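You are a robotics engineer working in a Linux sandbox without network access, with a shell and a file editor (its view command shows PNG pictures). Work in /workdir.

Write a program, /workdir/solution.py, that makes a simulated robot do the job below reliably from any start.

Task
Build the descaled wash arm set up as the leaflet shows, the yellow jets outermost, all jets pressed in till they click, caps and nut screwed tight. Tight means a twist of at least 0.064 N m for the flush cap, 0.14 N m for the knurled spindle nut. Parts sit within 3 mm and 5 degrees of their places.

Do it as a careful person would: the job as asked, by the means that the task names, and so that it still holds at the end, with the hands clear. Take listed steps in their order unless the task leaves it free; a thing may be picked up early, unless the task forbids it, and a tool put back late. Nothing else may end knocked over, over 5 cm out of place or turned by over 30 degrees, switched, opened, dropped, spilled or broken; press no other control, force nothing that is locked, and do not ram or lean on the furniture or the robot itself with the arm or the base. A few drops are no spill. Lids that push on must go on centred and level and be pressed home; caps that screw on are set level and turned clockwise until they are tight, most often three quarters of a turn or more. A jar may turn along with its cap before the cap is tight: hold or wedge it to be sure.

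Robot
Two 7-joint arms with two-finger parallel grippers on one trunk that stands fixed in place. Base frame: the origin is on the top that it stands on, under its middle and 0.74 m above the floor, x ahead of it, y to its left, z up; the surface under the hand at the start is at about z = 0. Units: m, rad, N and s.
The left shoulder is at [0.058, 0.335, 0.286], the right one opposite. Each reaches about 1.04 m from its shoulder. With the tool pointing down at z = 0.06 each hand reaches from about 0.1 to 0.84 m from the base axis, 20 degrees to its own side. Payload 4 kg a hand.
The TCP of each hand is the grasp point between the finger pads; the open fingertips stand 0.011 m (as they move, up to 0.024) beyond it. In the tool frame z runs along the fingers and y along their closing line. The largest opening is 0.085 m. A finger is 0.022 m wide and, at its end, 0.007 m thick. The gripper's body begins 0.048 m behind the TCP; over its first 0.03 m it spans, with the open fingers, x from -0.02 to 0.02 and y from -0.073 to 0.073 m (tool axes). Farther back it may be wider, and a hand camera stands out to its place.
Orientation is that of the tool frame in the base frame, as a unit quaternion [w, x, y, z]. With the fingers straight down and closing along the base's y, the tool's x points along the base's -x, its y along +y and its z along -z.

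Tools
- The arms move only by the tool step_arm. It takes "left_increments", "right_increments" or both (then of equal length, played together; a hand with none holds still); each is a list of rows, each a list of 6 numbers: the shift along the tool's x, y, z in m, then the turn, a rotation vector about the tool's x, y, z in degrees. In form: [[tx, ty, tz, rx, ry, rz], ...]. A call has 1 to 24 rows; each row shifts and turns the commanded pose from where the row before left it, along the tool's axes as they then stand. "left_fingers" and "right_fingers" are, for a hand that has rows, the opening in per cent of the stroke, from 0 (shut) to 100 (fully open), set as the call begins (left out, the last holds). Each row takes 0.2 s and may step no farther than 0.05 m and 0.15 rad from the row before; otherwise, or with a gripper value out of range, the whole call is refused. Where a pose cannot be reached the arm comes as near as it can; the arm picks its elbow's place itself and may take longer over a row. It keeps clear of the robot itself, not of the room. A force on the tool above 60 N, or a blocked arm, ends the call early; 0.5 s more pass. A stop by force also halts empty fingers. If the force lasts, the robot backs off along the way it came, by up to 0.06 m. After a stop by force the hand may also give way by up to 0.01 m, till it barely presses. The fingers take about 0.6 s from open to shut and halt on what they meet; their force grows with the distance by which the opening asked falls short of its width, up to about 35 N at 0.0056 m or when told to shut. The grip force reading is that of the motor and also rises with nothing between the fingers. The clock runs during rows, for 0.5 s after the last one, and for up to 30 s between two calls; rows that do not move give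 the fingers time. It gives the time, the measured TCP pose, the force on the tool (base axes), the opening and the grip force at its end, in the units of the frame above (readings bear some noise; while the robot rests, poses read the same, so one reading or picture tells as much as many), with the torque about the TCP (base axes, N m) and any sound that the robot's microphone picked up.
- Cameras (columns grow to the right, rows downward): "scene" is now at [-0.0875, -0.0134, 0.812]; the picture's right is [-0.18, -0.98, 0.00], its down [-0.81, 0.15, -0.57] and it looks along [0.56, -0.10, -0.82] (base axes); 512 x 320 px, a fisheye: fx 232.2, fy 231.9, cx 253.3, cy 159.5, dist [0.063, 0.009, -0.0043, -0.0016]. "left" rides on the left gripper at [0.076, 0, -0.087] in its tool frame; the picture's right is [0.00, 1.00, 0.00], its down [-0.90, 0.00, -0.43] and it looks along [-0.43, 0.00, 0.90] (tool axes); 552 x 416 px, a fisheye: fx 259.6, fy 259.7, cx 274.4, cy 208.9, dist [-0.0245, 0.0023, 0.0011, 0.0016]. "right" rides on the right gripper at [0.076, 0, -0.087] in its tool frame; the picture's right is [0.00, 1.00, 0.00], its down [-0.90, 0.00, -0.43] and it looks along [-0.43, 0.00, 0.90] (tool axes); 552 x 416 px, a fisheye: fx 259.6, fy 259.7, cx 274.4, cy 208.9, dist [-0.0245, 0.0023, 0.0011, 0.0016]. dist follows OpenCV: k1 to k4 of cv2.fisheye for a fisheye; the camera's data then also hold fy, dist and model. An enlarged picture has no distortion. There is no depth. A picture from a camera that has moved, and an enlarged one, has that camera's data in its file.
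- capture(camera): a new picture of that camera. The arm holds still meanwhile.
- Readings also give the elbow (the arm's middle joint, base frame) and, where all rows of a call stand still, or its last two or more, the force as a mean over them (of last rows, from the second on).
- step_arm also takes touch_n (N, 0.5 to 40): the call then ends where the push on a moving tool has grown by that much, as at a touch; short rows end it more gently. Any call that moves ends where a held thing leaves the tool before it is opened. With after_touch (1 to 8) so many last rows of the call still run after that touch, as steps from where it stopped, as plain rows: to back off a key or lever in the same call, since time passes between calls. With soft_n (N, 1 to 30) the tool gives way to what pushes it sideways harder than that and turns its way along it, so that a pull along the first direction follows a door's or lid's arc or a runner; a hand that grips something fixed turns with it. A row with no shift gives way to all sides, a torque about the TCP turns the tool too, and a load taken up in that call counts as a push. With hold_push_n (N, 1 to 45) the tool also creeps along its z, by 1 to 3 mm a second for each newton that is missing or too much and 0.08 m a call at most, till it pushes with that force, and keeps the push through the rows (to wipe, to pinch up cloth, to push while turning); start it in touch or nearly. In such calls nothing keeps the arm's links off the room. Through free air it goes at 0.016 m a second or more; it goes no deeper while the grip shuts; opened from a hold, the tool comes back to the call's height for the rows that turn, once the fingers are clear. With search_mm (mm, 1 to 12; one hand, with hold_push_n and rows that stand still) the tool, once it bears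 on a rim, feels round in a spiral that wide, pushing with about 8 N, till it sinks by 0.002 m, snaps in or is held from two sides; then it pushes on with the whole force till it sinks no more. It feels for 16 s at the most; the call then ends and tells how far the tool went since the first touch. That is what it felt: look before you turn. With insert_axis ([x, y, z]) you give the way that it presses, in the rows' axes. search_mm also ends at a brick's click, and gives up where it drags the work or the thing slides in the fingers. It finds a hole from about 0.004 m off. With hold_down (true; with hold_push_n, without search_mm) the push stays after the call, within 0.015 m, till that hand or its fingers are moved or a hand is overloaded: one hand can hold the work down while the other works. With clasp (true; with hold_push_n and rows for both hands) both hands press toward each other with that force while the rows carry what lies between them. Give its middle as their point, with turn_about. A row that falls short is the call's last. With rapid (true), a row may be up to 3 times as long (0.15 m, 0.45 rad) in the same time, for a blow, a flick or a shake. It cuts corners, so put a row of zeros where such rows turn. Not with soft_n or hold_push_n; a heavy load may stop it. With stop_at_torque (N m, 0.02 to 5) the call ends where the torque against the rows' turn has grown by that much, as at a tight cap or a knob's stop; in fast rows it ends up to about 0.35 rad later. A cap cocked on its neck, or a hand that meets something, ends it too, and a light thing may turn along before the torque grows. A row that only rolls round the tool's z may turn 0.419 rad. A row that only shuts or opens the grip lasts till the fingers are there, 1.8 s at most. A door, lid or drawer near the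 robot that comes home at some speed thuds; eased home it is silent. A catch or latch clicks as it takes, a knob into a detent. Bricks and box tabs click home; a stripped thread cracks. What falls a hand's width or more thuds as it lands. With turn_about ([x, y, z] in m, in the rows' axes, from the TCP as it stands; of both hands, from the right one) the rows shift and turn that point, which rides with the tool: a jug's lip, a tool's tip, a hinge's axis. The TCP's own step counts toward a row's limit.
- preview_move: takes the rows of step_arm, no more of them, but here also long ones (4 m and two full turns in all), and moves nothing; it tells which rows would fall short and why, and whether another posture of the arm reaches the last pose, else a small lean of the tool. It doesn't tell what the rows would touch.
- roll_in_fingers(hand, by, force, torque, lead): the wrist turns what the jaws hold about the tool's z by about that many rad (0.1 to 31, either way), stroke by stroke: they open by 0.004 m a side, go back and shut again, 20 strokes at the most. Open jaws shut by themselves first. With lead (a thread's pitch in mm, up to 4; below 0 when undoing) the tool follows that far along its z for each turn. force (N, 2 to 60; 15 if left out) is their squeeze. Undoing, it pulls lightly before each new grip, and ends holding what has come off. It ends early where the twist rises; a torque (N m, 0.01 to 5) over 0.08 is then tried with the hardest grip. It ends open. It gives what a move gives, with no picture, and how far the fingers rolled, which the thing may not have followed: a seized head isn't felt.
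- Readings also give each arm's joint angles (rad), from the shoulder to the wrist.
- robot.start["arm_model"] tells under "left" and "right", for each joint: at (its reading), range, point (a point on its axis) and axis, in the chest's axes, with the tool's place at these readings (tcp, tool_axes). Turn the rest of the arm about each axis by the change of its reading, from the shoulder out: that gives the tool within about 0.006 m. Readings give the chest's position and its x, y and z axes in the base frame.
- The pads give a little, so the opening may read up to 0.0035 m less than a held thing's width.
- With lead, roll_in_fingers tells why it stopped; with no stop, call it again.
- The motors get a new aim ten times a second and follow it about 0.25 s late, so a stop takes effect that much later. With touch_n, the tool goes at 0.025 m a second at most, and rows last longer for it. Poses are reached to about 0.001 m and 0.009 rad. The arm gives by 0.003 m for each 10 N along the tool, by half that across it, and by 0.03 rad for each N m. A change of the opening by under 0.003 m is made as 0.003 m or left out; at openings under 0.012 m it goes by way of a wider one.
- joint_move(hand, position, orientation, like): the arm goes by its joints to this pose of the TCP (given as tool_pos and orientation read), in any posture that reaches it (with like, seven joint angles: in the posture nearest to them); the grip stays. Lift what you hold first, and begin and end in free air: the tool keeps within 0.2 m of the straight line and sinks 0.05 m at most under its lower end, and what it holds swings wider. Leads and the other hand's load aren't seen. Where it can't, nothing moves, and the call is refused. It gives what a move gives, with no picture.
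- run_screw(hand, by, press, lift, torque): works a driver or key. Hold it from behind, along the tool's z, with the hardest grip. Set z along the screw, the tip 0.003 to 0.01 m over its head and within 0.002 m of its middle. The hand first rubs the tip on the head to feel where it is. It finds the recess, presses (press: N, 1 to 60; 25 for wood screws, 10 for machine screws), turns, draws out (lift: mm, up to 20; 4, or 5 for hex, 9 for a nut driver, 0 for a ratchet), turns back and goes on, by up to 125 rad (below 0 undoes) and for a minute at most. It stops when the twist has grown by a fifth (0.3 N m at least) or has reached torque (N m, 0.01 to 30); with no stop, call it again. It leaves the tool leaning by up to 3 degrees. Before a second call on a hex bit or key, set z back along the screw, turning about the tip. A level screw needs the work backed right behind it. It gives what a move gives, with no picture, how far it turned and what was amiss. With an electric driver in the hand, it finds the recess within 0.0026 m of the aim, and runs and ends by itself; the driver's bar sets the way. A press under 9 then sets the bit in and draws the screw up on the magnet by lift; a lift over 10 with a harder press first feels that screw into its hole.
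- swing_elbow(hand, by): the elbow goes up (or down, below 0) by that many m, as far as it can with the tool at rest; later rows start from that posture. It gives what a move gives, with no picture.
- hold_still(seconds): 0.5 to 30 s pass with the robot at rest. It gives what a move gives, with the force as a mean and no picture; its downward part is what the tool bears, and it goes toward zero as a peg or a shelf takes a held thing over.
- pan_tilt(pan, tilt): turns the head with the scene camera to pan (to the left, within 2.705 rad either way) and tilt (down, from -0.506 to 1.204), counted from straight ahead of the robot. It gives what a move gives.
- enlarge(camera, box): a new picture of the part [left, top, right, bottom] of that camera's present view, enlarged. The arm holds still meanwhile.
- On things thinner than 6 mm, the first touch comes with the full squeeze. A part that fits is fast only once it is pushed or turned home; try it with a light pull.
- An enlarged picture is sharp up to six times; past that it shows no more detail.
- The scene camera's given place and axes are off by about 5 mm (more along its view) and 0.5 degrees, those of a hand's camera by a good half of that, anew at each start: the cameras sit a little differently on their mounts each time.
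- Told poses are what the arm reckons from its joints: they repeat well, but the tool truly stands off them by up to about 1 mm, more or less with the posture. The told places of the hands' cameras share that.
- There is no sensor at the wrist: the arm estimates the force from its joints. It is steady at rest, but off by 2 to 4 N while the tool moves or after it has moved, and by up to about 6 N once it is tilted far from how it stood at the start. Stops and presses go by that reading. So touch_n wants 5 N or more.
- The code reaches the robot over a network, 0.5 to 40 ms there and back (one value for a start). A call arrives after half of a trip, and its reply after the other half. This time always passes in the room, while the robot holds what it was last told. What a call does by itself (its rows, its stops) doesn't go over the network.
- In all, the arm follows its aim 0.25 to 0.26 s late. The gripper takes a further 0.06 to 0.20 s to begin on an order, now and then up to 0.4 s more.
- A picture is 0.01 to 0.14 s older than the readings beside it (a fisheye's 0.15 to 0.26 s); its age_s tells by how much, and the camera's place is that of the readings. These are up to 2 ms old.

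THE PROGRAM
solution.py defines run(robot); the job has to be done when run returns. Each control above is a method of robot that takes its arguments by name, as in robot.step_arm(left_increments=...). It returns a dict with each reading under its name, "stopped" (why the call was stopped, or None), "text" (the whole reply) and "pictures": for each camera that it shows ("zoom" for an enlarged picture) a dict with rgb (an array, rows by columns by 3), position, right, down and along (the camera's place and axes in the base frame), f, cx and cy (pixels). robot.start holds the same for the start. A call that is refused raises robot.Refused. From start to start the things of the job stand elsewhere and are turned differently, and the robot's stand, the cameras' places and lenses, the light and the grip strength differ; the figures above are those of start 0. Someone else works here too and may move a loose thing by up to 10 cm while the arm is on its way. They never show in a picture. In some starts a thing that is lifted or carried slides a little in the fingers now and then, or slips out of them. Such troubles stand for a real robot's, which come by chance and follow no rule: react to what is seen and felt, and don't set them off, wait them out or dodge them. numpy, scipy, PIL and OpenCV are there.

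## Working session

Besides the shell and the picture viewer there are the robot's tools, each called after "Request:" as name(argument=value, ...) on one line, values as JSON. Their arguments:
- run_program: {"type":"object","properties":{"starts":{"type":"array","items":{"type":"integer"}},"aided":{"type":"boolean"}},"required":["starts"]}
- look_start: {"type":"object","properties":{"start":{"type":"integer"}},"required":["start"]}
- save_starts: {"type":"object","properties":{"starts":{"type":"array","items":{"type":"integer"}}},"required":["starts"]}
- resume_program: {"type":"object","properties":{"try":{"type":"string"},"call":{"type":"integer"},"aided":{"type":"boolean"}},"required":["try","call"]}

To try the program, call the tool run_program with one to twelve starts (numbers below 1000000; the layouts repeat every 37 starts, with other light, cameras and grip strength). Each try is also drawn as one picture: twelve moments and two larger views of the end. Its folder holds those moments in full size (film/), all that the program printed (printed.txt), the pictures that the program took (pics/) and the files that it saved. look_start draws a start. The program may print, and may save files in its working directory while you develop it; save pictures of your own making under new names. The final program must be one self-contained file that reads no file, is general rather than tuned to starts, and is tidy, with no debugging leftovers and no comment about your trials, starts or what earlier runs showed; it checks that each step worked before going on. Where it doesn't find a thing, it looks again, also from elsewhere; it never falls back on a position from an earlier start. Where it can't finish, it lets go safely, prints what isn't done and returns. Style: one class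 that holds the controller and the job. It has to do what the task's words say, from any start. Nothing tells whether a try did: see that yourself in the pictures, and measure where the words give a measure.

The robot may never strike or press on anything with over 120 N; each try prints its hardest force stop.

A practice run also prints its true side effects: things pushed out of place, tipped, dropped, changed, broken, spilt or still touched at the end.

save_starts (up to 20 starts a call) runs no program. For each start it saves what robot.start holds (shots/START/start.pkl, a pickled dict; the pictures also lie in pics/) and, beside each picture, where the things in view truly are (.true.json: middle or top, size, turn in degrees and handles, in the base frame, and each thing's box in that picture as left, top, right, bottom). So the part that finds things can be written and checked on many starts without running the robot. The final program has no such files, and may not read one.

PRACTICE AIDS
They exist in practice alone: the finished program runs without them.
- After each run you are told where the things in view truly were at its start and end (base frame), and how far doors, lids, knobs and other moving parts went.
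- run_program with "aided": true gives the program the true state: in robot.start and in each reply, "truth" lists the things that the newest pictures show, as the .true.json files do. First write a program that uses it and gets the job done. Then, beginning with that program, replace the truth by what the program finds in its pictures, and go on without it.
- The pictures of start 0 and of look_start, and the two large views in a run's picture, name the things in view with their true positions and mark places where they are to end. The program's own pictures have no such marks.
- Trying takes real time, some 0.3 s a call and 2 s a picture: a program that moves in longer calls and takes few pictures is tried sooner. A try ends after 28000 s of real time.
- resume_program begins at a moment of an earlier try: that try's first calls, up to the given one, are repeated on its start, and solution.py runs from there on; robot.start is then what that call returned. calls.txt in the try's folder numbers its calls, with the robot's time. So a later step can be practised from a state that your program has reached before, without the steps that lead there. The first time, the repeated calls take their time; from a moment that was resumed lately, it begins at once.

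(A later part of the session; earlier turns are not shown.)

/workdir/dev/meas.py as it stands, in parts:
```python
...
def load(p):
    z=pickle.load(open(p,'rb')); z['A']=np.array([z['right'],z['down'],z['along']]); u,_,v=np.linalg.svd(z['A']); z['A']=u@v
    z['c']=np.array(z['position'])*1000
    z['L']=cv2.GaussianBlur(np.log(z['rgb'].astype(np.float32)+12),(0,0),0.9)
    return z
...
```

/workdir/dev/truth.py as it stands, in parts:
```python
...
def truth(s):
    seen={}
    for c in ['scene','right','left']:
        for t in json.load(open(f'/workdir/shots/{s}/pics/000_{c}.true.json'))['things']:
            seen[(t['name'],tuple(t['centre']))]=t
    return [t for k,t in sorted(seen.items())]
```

```bash
cd /workdir && ls -la . dev runs shots | head -100 && cat dev/base.py dev/kin0.py dev/meas.py dev/truth.py dev/mont.py
```

```text
.:
total 36
drwxr-xr-x  7 agent agent 4096 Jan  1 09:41 .
drwxr-xr-x 22 root  root  4096 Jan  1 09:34 ..
drwxr-xr-x  2 agent agent 4096 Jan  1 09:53 dev
drwxr-xr-x  2 agent agent 4096 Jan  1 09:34 pics
drwxr-xr-x 10 agent agent 4096 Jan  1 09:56 runs
drwxr-xr-x 27 agent agent 4096 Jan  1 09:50 shots
-rw-r--r--  1 agent agent 4950 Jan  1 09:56 solution.py
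drwxr-xr-x  3 agent agent 4096 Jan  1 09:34 start0

dev:
total 40
drwxr-xr-x 2 agent agent 4096 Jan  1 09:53 .
drwxr-xr-x 7 agent agent 4096 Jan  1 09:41 ..
-rw-r--r-- 1 agent agent 2944 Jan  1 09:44 base.py
-rw-r--r-- 1 agent agent 2006 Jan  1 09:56 e1.py
-rw-r--r-- 1 agent agent 1238 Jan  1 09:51 kin0.py
-rw-r--r-- 1 agent agent 4238 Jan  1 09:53 meas.py
-rw-r--r-- 1 agent agent  798 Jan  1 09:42 mont.py
-rw-r--r-- 1 agent agent  748 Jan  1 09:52 ortho.py
-rw-r--r-- 1 agent agent  265 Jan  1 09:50 truth.py

runs:
total 40
drwxr-xr-x 10 agent agent 4096 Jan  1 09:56 .
drwxr-xr-x  7 agent agent 4096 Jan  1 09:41 ..
drwxr-xr-x  3 agent agent 4096 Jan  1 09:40 002_start1
drwxr-xr-x  4 agent agent 4096 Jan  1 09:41 003_start0
drwxr-xr-x  4 agent agent 4096 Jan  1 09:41 004_start0
drwxr-xr-x  4 agent agent 4096 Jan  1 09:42 005_start0
drwxr-xr-x  4 agent agent 4096 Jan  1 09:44 006_start0
drwxr-xr-x  4 agent agent 4096 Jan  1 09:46 007_start0
drwxr-xr-x  4 agent agent 4096 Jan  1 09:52 009_start0
drwxr-xr-x  4 agent agent 4096 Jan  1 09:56 010_start0

shots:
total 108
drwxr-xr-x 27 agent agent 4096 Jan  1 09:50 .
drwxr-xr-x  7 agent agent 4096 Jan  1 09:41 ..
drwxr-xr-x  3 agent agent 4096 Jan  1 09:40 0
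drwxr-xr-x  3 agent agent 4096 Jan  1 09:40 1
drwxr-xr-x  3 agent agent 4096 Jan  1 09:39 10
drwxr-xr-x  3 agent agent 4096 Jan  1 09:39 11
drwxr-xr-x  3 agent agent 4096 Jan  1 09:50 12
drwxr-xr-x  3 agent agent 4096 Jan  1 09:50 13
drwxr-xr-x  3 agent agent 4096 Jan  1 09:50 14
drwxr-xr-x  3 agent agent 4096 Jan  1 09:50 15
drwxr-xr-x  3 agent agent 4096 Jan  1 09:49 16
drwxr-xr-x  3 agent agent 4096 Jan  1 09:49 17
drwxr-xr-x  3 agent agent 4096 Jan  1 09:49 18
drwxr-xr-x  3 agent agent 4096 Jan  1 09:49 19
drwxr-xr-x  3 agent agent 4096 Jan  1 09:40 2
drwxr-xr-x  3 agent agent 4096 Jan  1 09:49 20
drwxr-xr-x  3 agent agent 4096 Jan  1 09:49 21
drwxr-xr-x  3 agent agent 4096 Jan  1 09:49 22
drwxr-xr-x  3 agent agent 4096 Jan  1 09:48 23
drwxr-xr-x  3 agent agent 4096 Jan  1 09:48 24
drwxr-xr-x  3 agent agent 4096 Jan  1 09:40 3
drwxr-xr-x  3 agent agent 4096 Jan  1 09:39 4
drwxr-xr-x  3 agent agent 4096 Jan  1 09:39 5
drwxr-xr-x  3 agent agent 4096 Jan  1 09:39 6
drwxr-xr-x  3 agent agent 4096 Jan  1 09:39 7
drwxr-xr-x  3 agent agent 4096 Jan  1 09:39 8
drwxr-xr-x  3 agent agent 4096 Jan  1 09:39 9
import math, pickle
import numpy as np
import cv2
from scipy.spatial.transform import Rotation as Rot

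def unit(v):
    v=np.asarray(v,float); return v/np.linalg.norm(v)
def down(yaw=0.0, tilt=0.0):
    """yaw about base z; tilt about tool y"""
    R0=np.array([[-1,0,0],[0,1,0],[0,0,-1.]])
    return Rot.from_euler('z',yaw).as_matrix()@R0@Rot.from_euler('y',tilt).as_matrix()
class B:
    def __init__(s,robot):
        s.robot=robot; s.r=robot.start; s.n=0
    def pose(s,h):
        q=s.r[h+'_orientation']
        return np.array(s.r[h+'_tool_pos']),Rot.from_quat([q[1],q[2],q[3],q[0]]).as_matrix()
    def rows(s,p0,R0,p1,R1,step=0.045,ang=0.14):
        rv=Rot.from_matrix(R0.T@R1).as_rotvec()
        n=max(1,int(math.ceil(max(np.linalg.norm(p1-p0)/step,np.linalg.norm(rv)/ang))))
        out=[];R=R0
        for i in range(n):
            out.append([float(x) for x in list(R.T@((p1-p0)/n))+list(np.degrees(rv/n))])
            R=R@Rot.from_rotvec(rv/n).as_matrix()
        return out
    def call(s,name,**kw):
        r=getattr(s.robot,name)(**kw)
        if 'left_tool_pos' in r: s.r=r
        return r
    def move(s,h,p,R=None,step=0.045,ang=0.14,fingers=None,**kw):
        p0,R0=s.pose(h)
        if R is None: R=R0
        rows=s.rows(p0,R0,np.array(p,float),R,step,ang)
        if fingers is not None: kw[h+'_fingers']=fingers
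        for i in range(0,len(rows),24):
            r=s.call('step_arm',**{h+'_increments':rows[i:i+24]},**kw)
            if r['stopped']: print('STOP',r['stopped']); break
        return r
    def cam_at(s,h,c,R):
        return s.move(h,np.array(c)-R@np.array([0.076,0,-0.087]),R)
    def fish(s,h,P):
        pic=s.robot.start['pictures'][h]
        p,R=s.pose(h)
        c=p+R@np.array([0.076,0,-0.087])
        A=R@np.array([[0,1,0],[-0.9026,0,-0.4305],[-0.4305,0,0.9026]]).T
        q=(np.array(P)-c)@A
        r=np.hypot(q[0],q[1]); th=np.arctan2(r,q[2]); k=pic['dist']
        d=th*(1+k[0]*th**2+k[1]*th**4+k[2]*th**6+k[3]*th**8)
        return np.array([pic['cx']+pic['f']*d*q[0]/max(r,1e-9),pic['cy']+pic['fy']*d*q[1]/max(r,1e-9)]),np.linalg.norm(q)
    def zoom(s,h,P,size,tag=''):
        uv,d=s.fish(h,P); w=max(size/d*259.6/2,40)
        r=s.robot.enlarge(camera=h,box=[max(0,int(uv[0]-w)),max(0,int(uv[1]-w)),min(552,int(uv[0]+w)),min(416,int(uv[1]+w))])
        z=dict(r['pictures']['zoom']); z['hand']=h; z['target']=P; z['read']={k:v for k,v in s.r.items() if k not in('pictures','text','arm_model')}
        s.n+=1
        pickle.dump(z,open(f'z{s.n:03d}{tag}.pkl','wb'))
        return z
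    def view(s,h,P,d,yaw,tilt,off=0.12):
        """camera looks at P from distance d; yaw, tilt of tool in degrees; off: angle of P above the picture's middle"""
        R=down(math.radians(yaw),math.radians(tilt))
        a=math.atan2(0.4305,0.9026)-off
        ray=R@np.array([-math.sin(a),0,math.cos(a)])
        s.cam_at(h,np.array(P)-d*ray,R)
        s.call('hold_still',seconds=0.5)
class Kin:
    def __init__(s,m,chest):
        s.at=np.array(m['at']); s.rng=np.array(m['range']); s.pt=np.array(m['point'])+chest; s.ax=np.array([unit(a) for a in m['axis']])
        s.tcp=np.array(m['tcp'])+chest; s.R=Rot.from_matrix(np.array(m['tool_axes']).T).as_matrix()
    def fk(s,q):
        R=np.eye(3);t=np.zeros(3);P=[];A=[]
        for i in range(7):
            P.append(R@s.pt[i]+t);A.append(R@s.ax[i])
            Ri=Rot.from_rotvec(s.ax[i]*(q[i]-s.at[i])).as_matrix()
            t=t+R@(s.pt[i]-Ri@s.pt[i]);R=R@Ri
        return R@s.tcp+t,R@s.R,np.array(P),np.array(A)
    def swivel(s,q):
        p,R,P,A=s.fk(q); d=unit(P[5]-P[1]); up=unit(np.array([0,0,1.])-d*d[2]); e=P[3]-P[1]
        return math.atan2(e@np.cross(up,d),e@up)
    def ik(s,p,R,psi,q):
        q=np.array(q,float)
        for it in range(200):
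            p0,R0,P,A=s.fk(q)
            J=np.vstack([np.cross(A,p0-P).T,A.T,[(s.swivel(q+1e-4*np.eye(7)[i])-s.swivel(q))/1e-4 for i in range(7)]])
            e=np.r_[p-p0,Rot.from_matrix(R@R0.T).as_rotvec(),psi-s.swivel(q)]
            if np.abs(e).max()<1e-4: break
            d=J.T@np.linalg.solve(J@J.T+1e-4*np.eye(7),e)
            q=q+d*min(1,0.2/np.abs(d).max())
        return q,np.abs(e).max()
import numpy as np,cv2,pickle,glob
from scipy.spatial.transform import Rotation as Rot
from scipy.optimize import least_squares
from scipy.ndimage import map_coordinates
np.set_printoptions(precision=2,suppress=True,linewidth=200)
def load(p):
    z=pickle.load(open(p,'rb')); z['A']=np.array([z['right'],z['down'],z['along']]); u,_,v=np.linalg.svd(z['A']); z['A']=u@v
    z['c']=np.array(z['position'])*1000
    z['L']=cv2.GaussianBlur(np.log(z['rgb'].astype(np.float32)+12),(0,0),0.9)
    return z
def cam(z,m):
    return z['c']+z['A'].T@m[:3], Rot.from_rotvec(m[3:]*1e-3).as_matrix().T@z['A']
def proj(z,P,m=np.zeros(6)):
    c,A=cam(z,m); q=(P-c)@A.T
    return np.stack([z['cx']+z['f']*q[...,0]/q[...,2],z['cy']+z['f']*q[...,1]/q[...,2]],-1)
def ortho(z,x0,x1,y0,y1,res,h,m=np.zeros(6),grid=10):
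    X,Y=np.meshgrid(np.arange(x1,x0,-res),np.arange(y1,y0,-res),indexing='ij')
    uv=proj(z,np.stack([X,Y,0*X+h],-1),m).astype(np.float32)
    im=cv2.remap(z['rgb'],uv[...,0],uv[...,1],cv2.INTER_CUBIC)
    for y in np.arange(np.ceil(y0/grid)*grid,y1,grid):
        u=int((y1-y)/res); cv2.line(im,(u,0),(u,8),(255,255,0),1)
        if round(y/grid)%2==0: cv2.putText(im,'%d'%y,(u-10,20),0,0.35,(255,255,0),1)
    for x in np.arange(np.ceil(x0/grid)*grid,x1,grid):
        v=int((x1-x)/res); cv2.line(im,(0,v),(8,v),(255,255,0),1); cv2.putText(im,'%d'%x,(10,v+4),0,0.35,(255,255,0),1)
    return im
def save(im,f='/tmp/v.png'): cv2.imwrite(f,im[...,::-1])
def circ(c,r,h,n=48,a0=0,a1=2*np.pi,ax=np.eye(3)):
    t=np.linspace(a0,a1,n,endpoint=False)
    P=np.stack([r*np.cos(t),r*np.sin(t),0*t+h],1); T=np.stack([-np.sin(t),np.cos(t),0*t],1)
    return P@ax.T+c,T@ax.T
def line(a,b,n=20):
    a=np.array(a,float);b=np.array(b,float); t=(np.arange(n)+.5)[:,None]/n
    return a+(b-a)*t,np.tile((b-a)/np.linalg.norm(b-a),(n,1))
def limbs(z,c,r,h0,h1,n=12,m=np.zeros(6),ax=np.array([0,0,1.])):
    v=cam(z,m)[0]-c; v=v-ax*(v@ax); d=np.linalg.norm(v); v/=d; w=np.cross(ax,v); out=[]
    for s in(1,-1):
        o=c+r*(v*r/d+s*w*np.sqrt(1-(r/d)**2)); out.append(line(o+ax*h0,o+ax*h1,n))
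    return cat(out)
def arc(z,c,r,h,far,half=80,n=24):
    v=z['c']-c; a=np.arctan2(v[1],v[0])+(np.pi if far else 0)
    return circ(c,r,h,n,a-np.radians(half),a+np.radians(half))
def cat(l): return np.vstack([a for a,b in l]),np.vstack([b for a,b in l])
def search(z,uv,nr,w):
    s=np.arange(-w-1,w+1.01,0.5); S=uv[:,None]+s[None,:,None]*nr[:,None]
    I=cv2.remap(z['L'],S[...,0].astype(np.float32),S[...,1].astype(np.float32),cv2.INTER_LINEAR,borderMode=cv2.BORDER_REPLICATE)
    I=np.exp(I/2)
    g=np.linalg.norm(I[:,2:]-I[:,:-2],axis=2); s=s[1:-1]
    k=np.clip((g*np.exp(-(s/w)**2*0.7)).argmax(1),1,len(s)-2); i=np.arange(len(uv))
    a,b,c=g[i,k-1],g[i,k],g[i,k+1]; d=np.clip(0.5*(a-c)/np.minimum(a-2*b+c,-1e-6),-1,1)
    ok=(b>0.15)&(uv>3).all(1)&(uv<548).all(1)&(b>=a)&(b>=c)
    return s[k]+0.5*d,ok
def fit(Z,model,par,free,ws=(8,5,3,2,2),prior={}):
    for w in ws:
        obs=[]
        for z in Z:
            P,T,m=model(z,par); uv=proj(z,P,m); t=proj(z,P+0.1*T,m)-uv; nr=t[:,::-1]*[1,-1]; nr/=np.linalg.norm(nr,axis=1)[:,None]
            d,ok=search(z,uv,nr,w); obs.append((uv+d[:,None]*nr,nr,ok))
        def res(x,split=False):
            p=dict(par); p.update(zip(free,x)); out=[]
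            for z,(u,nr,ok) in zip(Z,obs):
                P,T,m=model(z,p); out.append((((proj(z,P,m)-u)*nr).sum(1))[ok])
            if split: return out
            return np.concatenate(out+[[p[k]/s for k,s in prior.items()]])
        r=least_squares(res,[par[k] for k in free],loss='cauchy',f_scale=max(w/4,0.5),max_nfev=12,diff_step=None,x_scale=1.0)
        par.update(zip(free,r.x))
    print('med res',np.array([np.median(np.abs(x)) for x in res(r.x,True)]))
    print({k:round(float(par[k]),2) for k in free})
def draw(z,model,par,sc=2):
    P,T,m=model(z,par); uv=proj(z,P,m); im=cv2.resize(z['rgb'],None,fx=sc,fy=sc,interpolation=cv2.INTER_CUBIC)
    im=np.clip(im*(150/np.percentile(im,70)),0,255).astype(np.uint8)
    for u in uv:
        if np.abs(u).max()<2000: cv2.circle(im,(int((u[0]+.5)*sc*16-8),int((u[1]+.5)*sc*16-8)),14,(255,0,255),-1,cv2.LINE_AA,4)
    return im
def M(p): return np.array([p.get('m%d'%i,0) for i in range(6)])
import json
def truth(s):
    seen={}
    for c in ['scene','right','left']:
        for t in json.load(open(f'/workdir/shots/{s}/pics/000_{c}.true.json'))['things']:
            seen[(t['name'],tuple(t['centre']))]=t
    return [t for k,t in sorted(seen.items())]
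import sys,glob
from PIL import Image
def mont(files,out,cols=3,size=None,rot=False):
    ims=[Image.open(f).convert('RGB') for f in files]
    if rot: ims=[i.rotate(180) for i in ims]
    if size: ims=[i.resize((size,int(size*i.height/i.width)),Image.LANCZOS) for i in ims]
    w=max(i.width for i in ims);h=max(i.height for i in ims)
    rows=(len(ims)+cols-1)//cols
    M=Image.new('RGB',(w*cols,h*rows))
    for k,i in enumerate(ims): M.paste(i,((k%cols)*w,(k//cols)*h))
    M.save(out)
if __name__=='__main__':
    import argparse
    a=argparse.ArgumentParser();a.add_argument('f',nargs='+');a.add_argument('-o',default='/tmp/v.png');a.add_argument('-c',type=int,default=3);a.add_argument('-s',type=int);a.add_argument('-r',action='store_true')
    a=a.parse_args();mont(a.f,a.o,a.c,a.s,a.r)
```

View /workdir/start0/pics/000_scene.png

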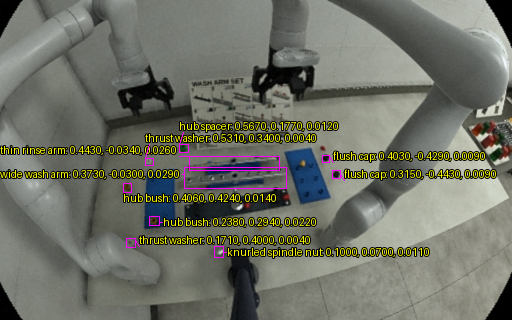

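```bash
cd /workdir && python3 - <<'E'
import sys; sys.path.insert(0,'dev')
from truth import truth
for s in [0,1,5]:
    print('--',s)
    for t in truth(s): print(t['name'],t['centre'],{k:v for k,v in t.items() if k not in('name','centre','box','size')})
E
python3 dev/mont.py shots/{1,5,10,14,19,21}/pics/000_scene.png -c 2 -s 800 -o /tmp/v.png; python3 -c "
import pickle;d=pickle.load(open('/workdir/shots/0/start.pkl','rb'));print(d.keys());print(d['arm_model']);print({k:v for k,v in d['pictures']['scene'].items() if k!='rgb'})"; cat shots/0/pics/000_scene.true.json | head -c 1500
```

```text
-- 0
drive jet [0.163, -0.09, 0.01] {'yaw': -24.0, 'tilt': 90, 'foot_top_z': [0.0, 0.019]}
drive jet [0.39, -0.314, 0.018] {'yaw': -131.0, 'tilt': 90, 'foot_top_z': [0.008, 0.027]}
flush cap [0.315, -0.443, 0.009] {'yaw': 100.0, 'tilt': 0, 'foot_top_z': [0.0, 0.018]}
flush cap [0.403, -0.429, 0.009] {'yaw': 18.0, 'tilt': 0, 'foot_top_z': [0.0, 0.018]}
hub bush [0.238, 0.294, 0.022] {'yaw': 85.0, 'tilt': 0, 'foot_top_z': [0.008, 0.035]}
hub bush [0.406, 0.424, 0.014] {'yaw': 34.0, 'tilt': 0, 'foot_top_z': [0.0, 0.027]}
hub spacer [0.567, 0.177, 0.012] {'yaw': 72.0, 'tilt': 0, 'foot_top_z': [0.0, 0.024]}
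knurled spindle nut [0.1, 0.07, 0.011] {'yaw': 51.0, 'tilt': 0, 'foot_top_z': [0.0, 0.022]}
thin rinse arm [0.443, -0.034, 0.026] {'yaw': -93.0, 'tilt': 0, 'foot_top_z': [0.014, 0.038]}
thrust washer [0.171, 0.4, 0.004] {'yaw': 118.0, 'tilt': 0, 'foot_top_z': [0.0, 0.008]}
thrust washer [0.531, 0.34, 0.004] {'yaw': -180.0, 'tilt': 0, 'foot_top_z': [0.0, 0.008]}
wash jet [0.251, -0.057, 0.02] {'yaw': 156.0, 'tilt': 90, 'foot_top_z': [0.01, 0.029]}
wash jet [0.254, -0.205, 0.02] {'yaw': -86.0, 'tilt': 90, 'foot_top_z': [0.01, 0.029]}
wash jet [0.259, -0.137, 0.02] {'yaw': 116.0, 'tilt': 90, 'foot_top_z': [0.01, 0.029]}
wash jet [0.453, -0.434, 0.01] {'yaw': 115.0, 'tilt': 90, 'foot_top_z': [-0.004, 0.023]}
wide wash arm [0.373, -0.03, 0.029] {'yaw': -93.0, 'tilt': 0, 'foot_top_z': [0.014, 0.044]}
-- 1
drive jet [0.377, -0.447, 0.01] {'yaw': 84.0, 'tilt': 90, 'foot_top_z': [0.0, 0.019]}
drive jet [0.428, -0.017, 0.015] {'yaw': 117.0, 'tilt': 90, 'foot_top_z': [0.005, 0.024]}
flush cap [0.346, -0.326, 0.017] {'yaw': 20.0, 'tilt': 0, 'foot_top_z': [0.008, 0.026]}
flush cap [0.452, -0.165, 0.009] {'yaw': 17.0, 'tilt': 0, 'foot_top_z': [0.0, 0.018]}
hub bush [0.17, 0.314, 0.014] {'yaw': -80.0, 'tilt': 0, 'foot_top_z': [0.0, 0.027]}
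hub bush [0.342, 0.252, 0.022] {'yaw': 35.0, 'tilt': 0, 'foot_top_z': [0.008, 0.035]}
hub spacer [0.375, 0.412, 0.012] {'yaw': 9.0, 'tilt': 0, 'foot_top_z': [0.0, 0.024]}
knurled spindle nut [0.144, 0.208, 0.011] {'yaw': -173.0, 'tilt': 0, 'foot_top_z': [0.0, 0.022]}
thin rinse arm [0.343, 0.002, 0.026] {'yaw': -80.0, 'tilt': 0, 'foot_top_z': [0.014, 0.038]}
thrust washer [0.278, 0.269, 0.012] {'yaw': -68.0, 'tilt': 0, 'foot_top_z': [0.008, 0.016]}
thrust washer [0.464, 0.166, 0.004] {'yaw': 3.0, 'tilt': 0, 'foot_top_z': [0.0, 0.008]}
wash jet [0.304, -0.399, 0.01] {'yaw': -13.0, 'tilt': 90, 'foot_top_z': [0.0, 0.019]}
wash jet [0.323, -0.45, 0.01] {'yaw': 96.0, 'tilt': 90, 'foot_top_z': [0.0, 0.019]}
wash jet [0.488, -0.335, 0.01] {'yaw': 161.0, 'tilt': 90, 'foot_top_z': [0.0, 0.019]}
wash jet [0.526, -0.314, 0.01] {'yaw': 50.0, 'tilt': 90, 'foot_top_z': [0.0, 0.019]}
wide wash arm [0.186, -0.043, 0.02] {'yaw': -97.0, 'tilt': 7, 'foot_top_z': [-0.001, 0.041]}
-- 5
drive jet [0.156, -0.151, 0.01] {'yaw': -21.0, 'tilt': 90, 'foot_top_z': [0.0, 0.019]}
drive jet [0.29, -0.081, 0.02] {'yaw': 156.0, 'tilt': 90, 'foot_top_z': [0.01, 0.029]}
flush cap [0.331, -0.54, 0.009] {'yaw': 55.0, 'tilt': 0, 'foot_top_z': [0.0, 0.018]}
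flush cap [0.424, -0.536, 0.009] {'yaw': -40.0, 'tilt': 0, 'foot_top_z': [0.0, 0.018]}
hub bush [0.168, 0.208, 0.014] {'yaw': 142.0, 'tilt': 0, 'foot_top_z': [0.0, 0.027]}
hub bush [0.23, -0.041, 0.024] {'yaw': -123.0, 'tilt': 0, 'foot_top_z': [0.01, 0.037]}
hub spacer [0.153, 0.144, 0.012] {'yaw': -102.0, 'tilt': 0, 'foot_top_z': [0.0, 0.024]}
knurled spindle nut [0.117, -0.054, 0.011] {'yaw': 5.0, 'tilt': 0, 'foot_top_z': [0.0, 0.022]}
thin rinse arm [0.438, -0.131, 0.026] {'yaw': -92.0, 'tilt': 0, 'foot_top_z': [0.014, 0.038]}
thrust washer [0.219, 0.076, 0.011] {'yaw': 72.0, 'tilt': 29, 'foot_top_z': [-0.002, 0.024]}
thrust washer [0.524, 0.179, 0.004] {'yaw': -153.0, 'tilt': 0, 'foot_top_z': [0.0, 0.008]}
wash jet [0.176, -0.415, 0.01] {'yaw': -131.0, 'tilt': 90, 'foot_top_z': [0.0, 0.019]}
wash jet [0.183, -0.486, 0.01] {'yaw': 148.0, 'tilt': 90, 'foot_top_z': [0.0, 0.019]}
wash jet [0.187, -0.209, 0.01] {'yaw': 123.0, 'tilt': 90, 'foot_top_z': [0.0, 0.019]}
wash jet [0.268, -0.243, 0.02] {'yaw': -40.0, 'tilt': 90, 'foot_top_z': [0.01, 0.029]}
wide wash arm [0.368, -0.129, 0.029] {'yaw': -92.0, 'tilt': 0, 'foot_top_z': [0.014, 0.044]}
dict_keys(['stopped', 'text', 'clock', 'left_tool_pos', 'left_orientation', 'left_ft_force', 'left_moment', 'left_finger_gap', 'left_gripper_force', 'left_joint angles', 'left_elbow', 'right_tool_pos', 'right_orientation', 'right_ft_force', 'right_moment', 'right_finger_gap', 'right_gripper_force', 'right_joint angles', 'right_elbow', 'chest position', 'chest axes', 'head pan, tilt', 'pictures', 'arm_model'])
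{'left': {'at': [-0.40073, 0.37333, -1.16693, 1.39452, 0.34261, 1.59087, 2.40943], 'range': [[-3.05433, 3.05433], [-2.19911, 2.19911], [-3.05433, 3.05433], [0.03491, 2.53073], [-3.05433, 3.05433], [-2.04204, 2.04204], [-3.05433, 3.05433]], 'point': [[0.06, 0.33, -0.1283], [0.0579, 0.3349, 0.0], [0.1261, 0.3708, 0.1959], [0.1927, 0.3963, 0.3939], [0.3437, 0.2526, 0.4007], [0.4223, 0.1817, 0.4031], [0.4225, 0.1814, 0.2356]], 'axis': [[0.0, 0.0, -1.0], [-0.3901, 0.9208, 0.0], [0.3359, 0.1423, 0.9311], [0.635, 0.6959, -0.3354], [0.7438, -0.668, 0.0222], [0.6682, 0.744, 0.0004], [0.0019, -0.0011, -1.0]], 'slides': [False, False, False, False, False, False, False], 'tcp': [0.4228, 0.1812, 0.0936], 'tool_axes': [[-1.0, -0.0003, -0.0019], [-0.0003, 1.0, -0.0011], [0.0019, -0.0011, -1.0]]}, 'right': {'at': [0.34016, 0.03002, -0.19705, 1.4296, 0.00471, 1.68197, 2.60752], 'range': [[-3.05433, 3.05433], [-2.19911, 2.19911], [-3.05433, 3.05433], [0.03491, 2.53073], [-3.05433, 3.05433], [-2.04204, 2.04204], [-3.05433, 3.05433]], 'point': [[0.06, -0.33, -0.1283], [0.0618, -0.3351, 0.0], [0.0699, -0.339, 0.2103], [0.0725, -0.3314, 0.4206], [0.2473, -0.2201, 0.444], [0.3377, -0.1661, 0.4558], [0.3376, -0.1657, 0.2883]], 'axis': [[0.0, 0.0, 1.0], [-0.3336, 0.9427, 0.0], [-0.0282, -0.01, -0.9996], [-0.5116, 0.8592, 0.0059], [-0.8542, -0.5079, -0.1117], [-0.5112, 0.8595, 0.0011], [0.0, -0.0013, 1.0]], 'slides': [False, False, False, False, False, False, False], 'tcp': [0.3376, -0.1656, 0.1463], 'tool_axes': [[-1.0, -0.0025, 0.0], [-0.0025, 1.0, 0.0013], [0.0, 0.0013, -1.0]]}}
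{'position': array([-0.0875, -0.0134,  0.812 ]), 'right': array([-0.1815, -0.9834,  0.    ]), 'down': array([-0.8092,  0.1494, -0.5682]), 'along': array([ 0.5588, -0.1032, -0.8229]), 'f': 232.2, 'cx': 253.3, 'cy': 159.5, 'fy': 231.9, 'dist': array([ 0.063 ,  0.009 , -0.0043, -0.0016]), 'model': 'fisheye', 'age_s': 0.169}
{"time_s": 0.0, "things": [{"name": "wide wash arm", "centre": [0.373, -0.03, 0.029], "size": [0.4, 0.046, 0.03], "yaw": -93.0, "tilt": 0, "foot_top_z": [0.014, 0.044], "box": [184, 167, 286, 188]}, {"name": "thin rinse arm", "centre": [0.443, -0.034, 0.026], "size": [0.374, 0.034, 0.024], "yaw": -93.0, "tilt": 0, "foot_top_z": [0.014, 0.038], "box": [189, 156, 279, 170]}, {"name": "thrust washer", "centre": [0.531, 0.34, 0.004], "size": [0.032, 0.032, 0.008], "yaw": -180.0, "tilt": 0, "foot_top_z": [0.0, 0.008], "box": [145, 158, 153, 165]}, {"name": "thrust washer", "centre": [0.171, 0.4, 0.004], "size": [0.032, 0.032, 0.008], "yaw": 118.0, "tilt": 0, "foot_top_z": [0.0, 0.008], "box": [126, 238, 135, 247]}, {"name": "hub bush", "centre": [0.406, 0.424, 0.014], "size": [0.03, 0.03, 0.027], "yaw": 34.0, "tilt": 0, "foot_top_z": [0.0, 0.027], "box": [123, 183, 131, 192]}, {"name": "hub bush", "centre": [0.238, 0.294, 0.022], "size": [0.03, 0.03, 0.027], "yaw": 85.0, "tilt": 0, "foot_top_z": [0.008, 0.035], "box": [149, 216, 159, 225]}, {"name": "hub spacer", "centre": [0.567, 0.177, 0.012], "size": [0.032, 0.032, 0.024], "yaw": 72.0, "tilt": 0, "foot_top_z": [0.0, 0.024], "box": [179, 144, 188, 152]}, {"name": "drive jet", "centre": [0.163, -0.09, 0.01], "size": [0.019, 0.019, 0.026], "yaw": -24.0, "tilt": 90, "foot_top_z": [0.0, 0.019]}, {"name": "wash jet", "centre": [0.259, -0.137, 0.02], "size": [0.019, 0.019, 0.026], "yaw": 116.0, "tilt": 90, "foot_top_z":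 [0.01, 0.029]}
```

View /tmp/v.png

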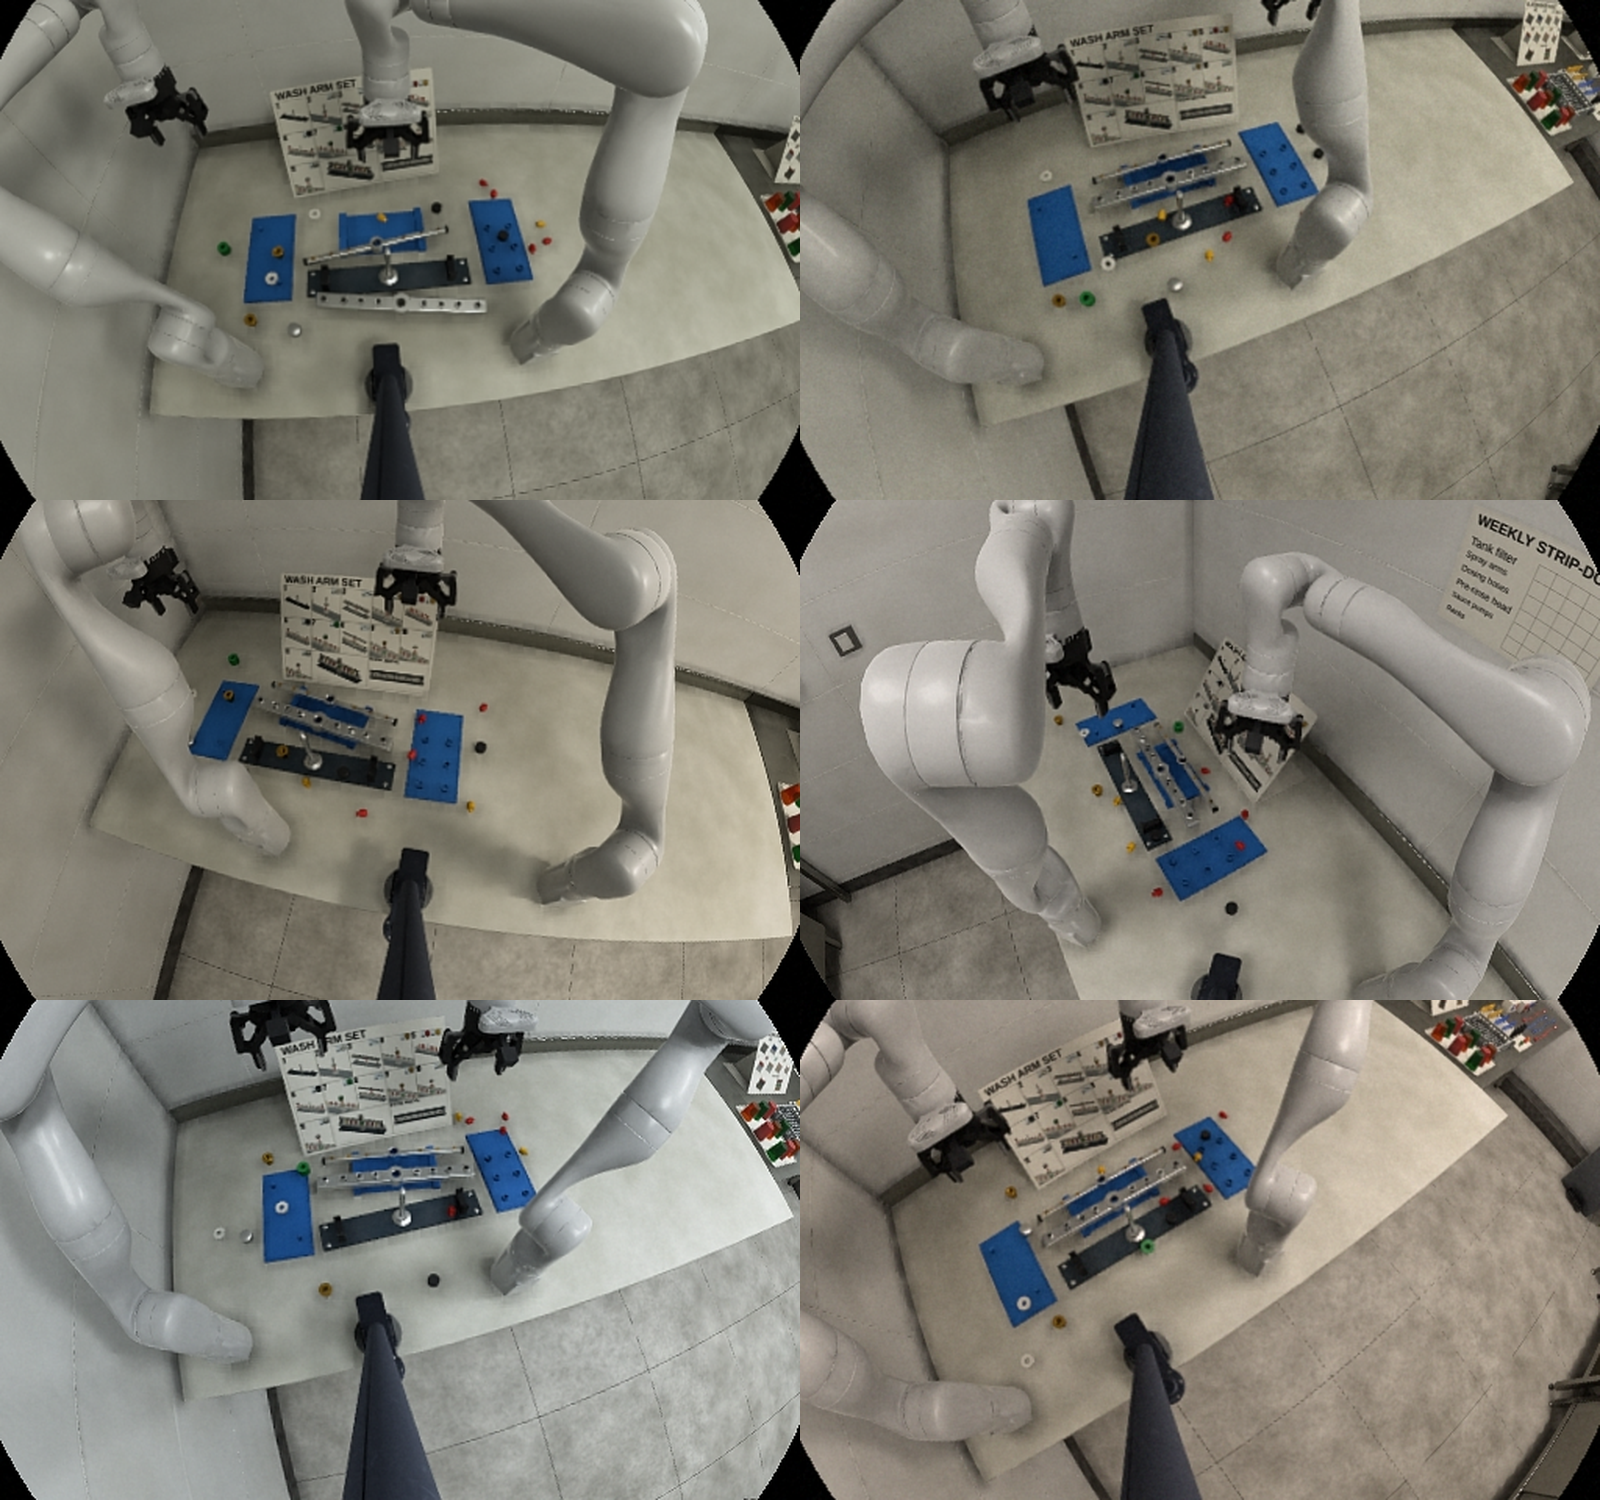

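```bash
cd /workdir && ls runs/007_start0 runs/010_start0 | head -70; python3 - <<'E'
import pickle,glob,numpy as np,cv2
fs=sorted(glob.glob('/workdir/runs/007_start0/z*.pkl'))
ims=[]
for f in fs:
    z=pickle.load(open(f,'rb')); im=cv2.resize(z['rgb'],(380,380),interpolation=cv2.INTER_AREA); cv2.putText(im,f.split('/')[-1],(5,15),0,0.5,(255,255,0),1); ims.append(im)
ims=ims[:20]
while len(ims)%5: ims.append(ims[0]*0)
M=np.vstack([np.hstack(ims[i:i+5]) for i in range(0,len(ims),5)])
cv2.imwrite('/tmp/v.png',M[...,::-1])
E
```

```text
runs/007_start0:
calls.txt
film
film.png
pics
printed.txt
solution.py
z001_sp.pkl
z002_all.pkl
z003_sp.pkl
z004_all.pkl
z005_sp.pkl
z006_all.pkl
z007_sp.pkl
z008_all.pkl
z009_sp.pkl
z010_all.pkl
z011_sp.pkl
z012_all.pkl
z013_sp.pkl
z014_all.pkl
z015_sp.pkl
z016_all.pkl
z017_sp.pkl
z018_all.pkl
z019_sp.pkl
z020_all.pkl
z021_cap.pkl
z022_cap.pkl
z023_cap.pkl
z024_jet.pkl
z025_jet.pkl
z026_jet.pkl
z027_cradle.pkl
z028_cradle.pkl
z029_cradle.pkl
z030_armend.pkl
z031_armend.pkl
z032_armend.pkl
z033_bush.pkl
z034_bush.pkl
z035_bush.pkl
z036_washer.pkl
z037_washer.pkl
z038_washer.pkl
z039_spacer.pkl
z040_spacer.pkl
z041_spacer.pkl
z042_nut.pkl
z043_nut.pkl
z044_nut.pkl

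runs/010_start0:
calls.txt
film
film.png
pics
printed.txt
solution.py
z001_g.pkl
z002_g100.pkl
z003_g40.pkl
z004_g22.pkl
z005_g0.pkl
z006_gside.pkl
z007_gback.pkl
z008_tray.pkl
z009_tray.pkl
z010_thin.pkl
z011_thin.pkl
```

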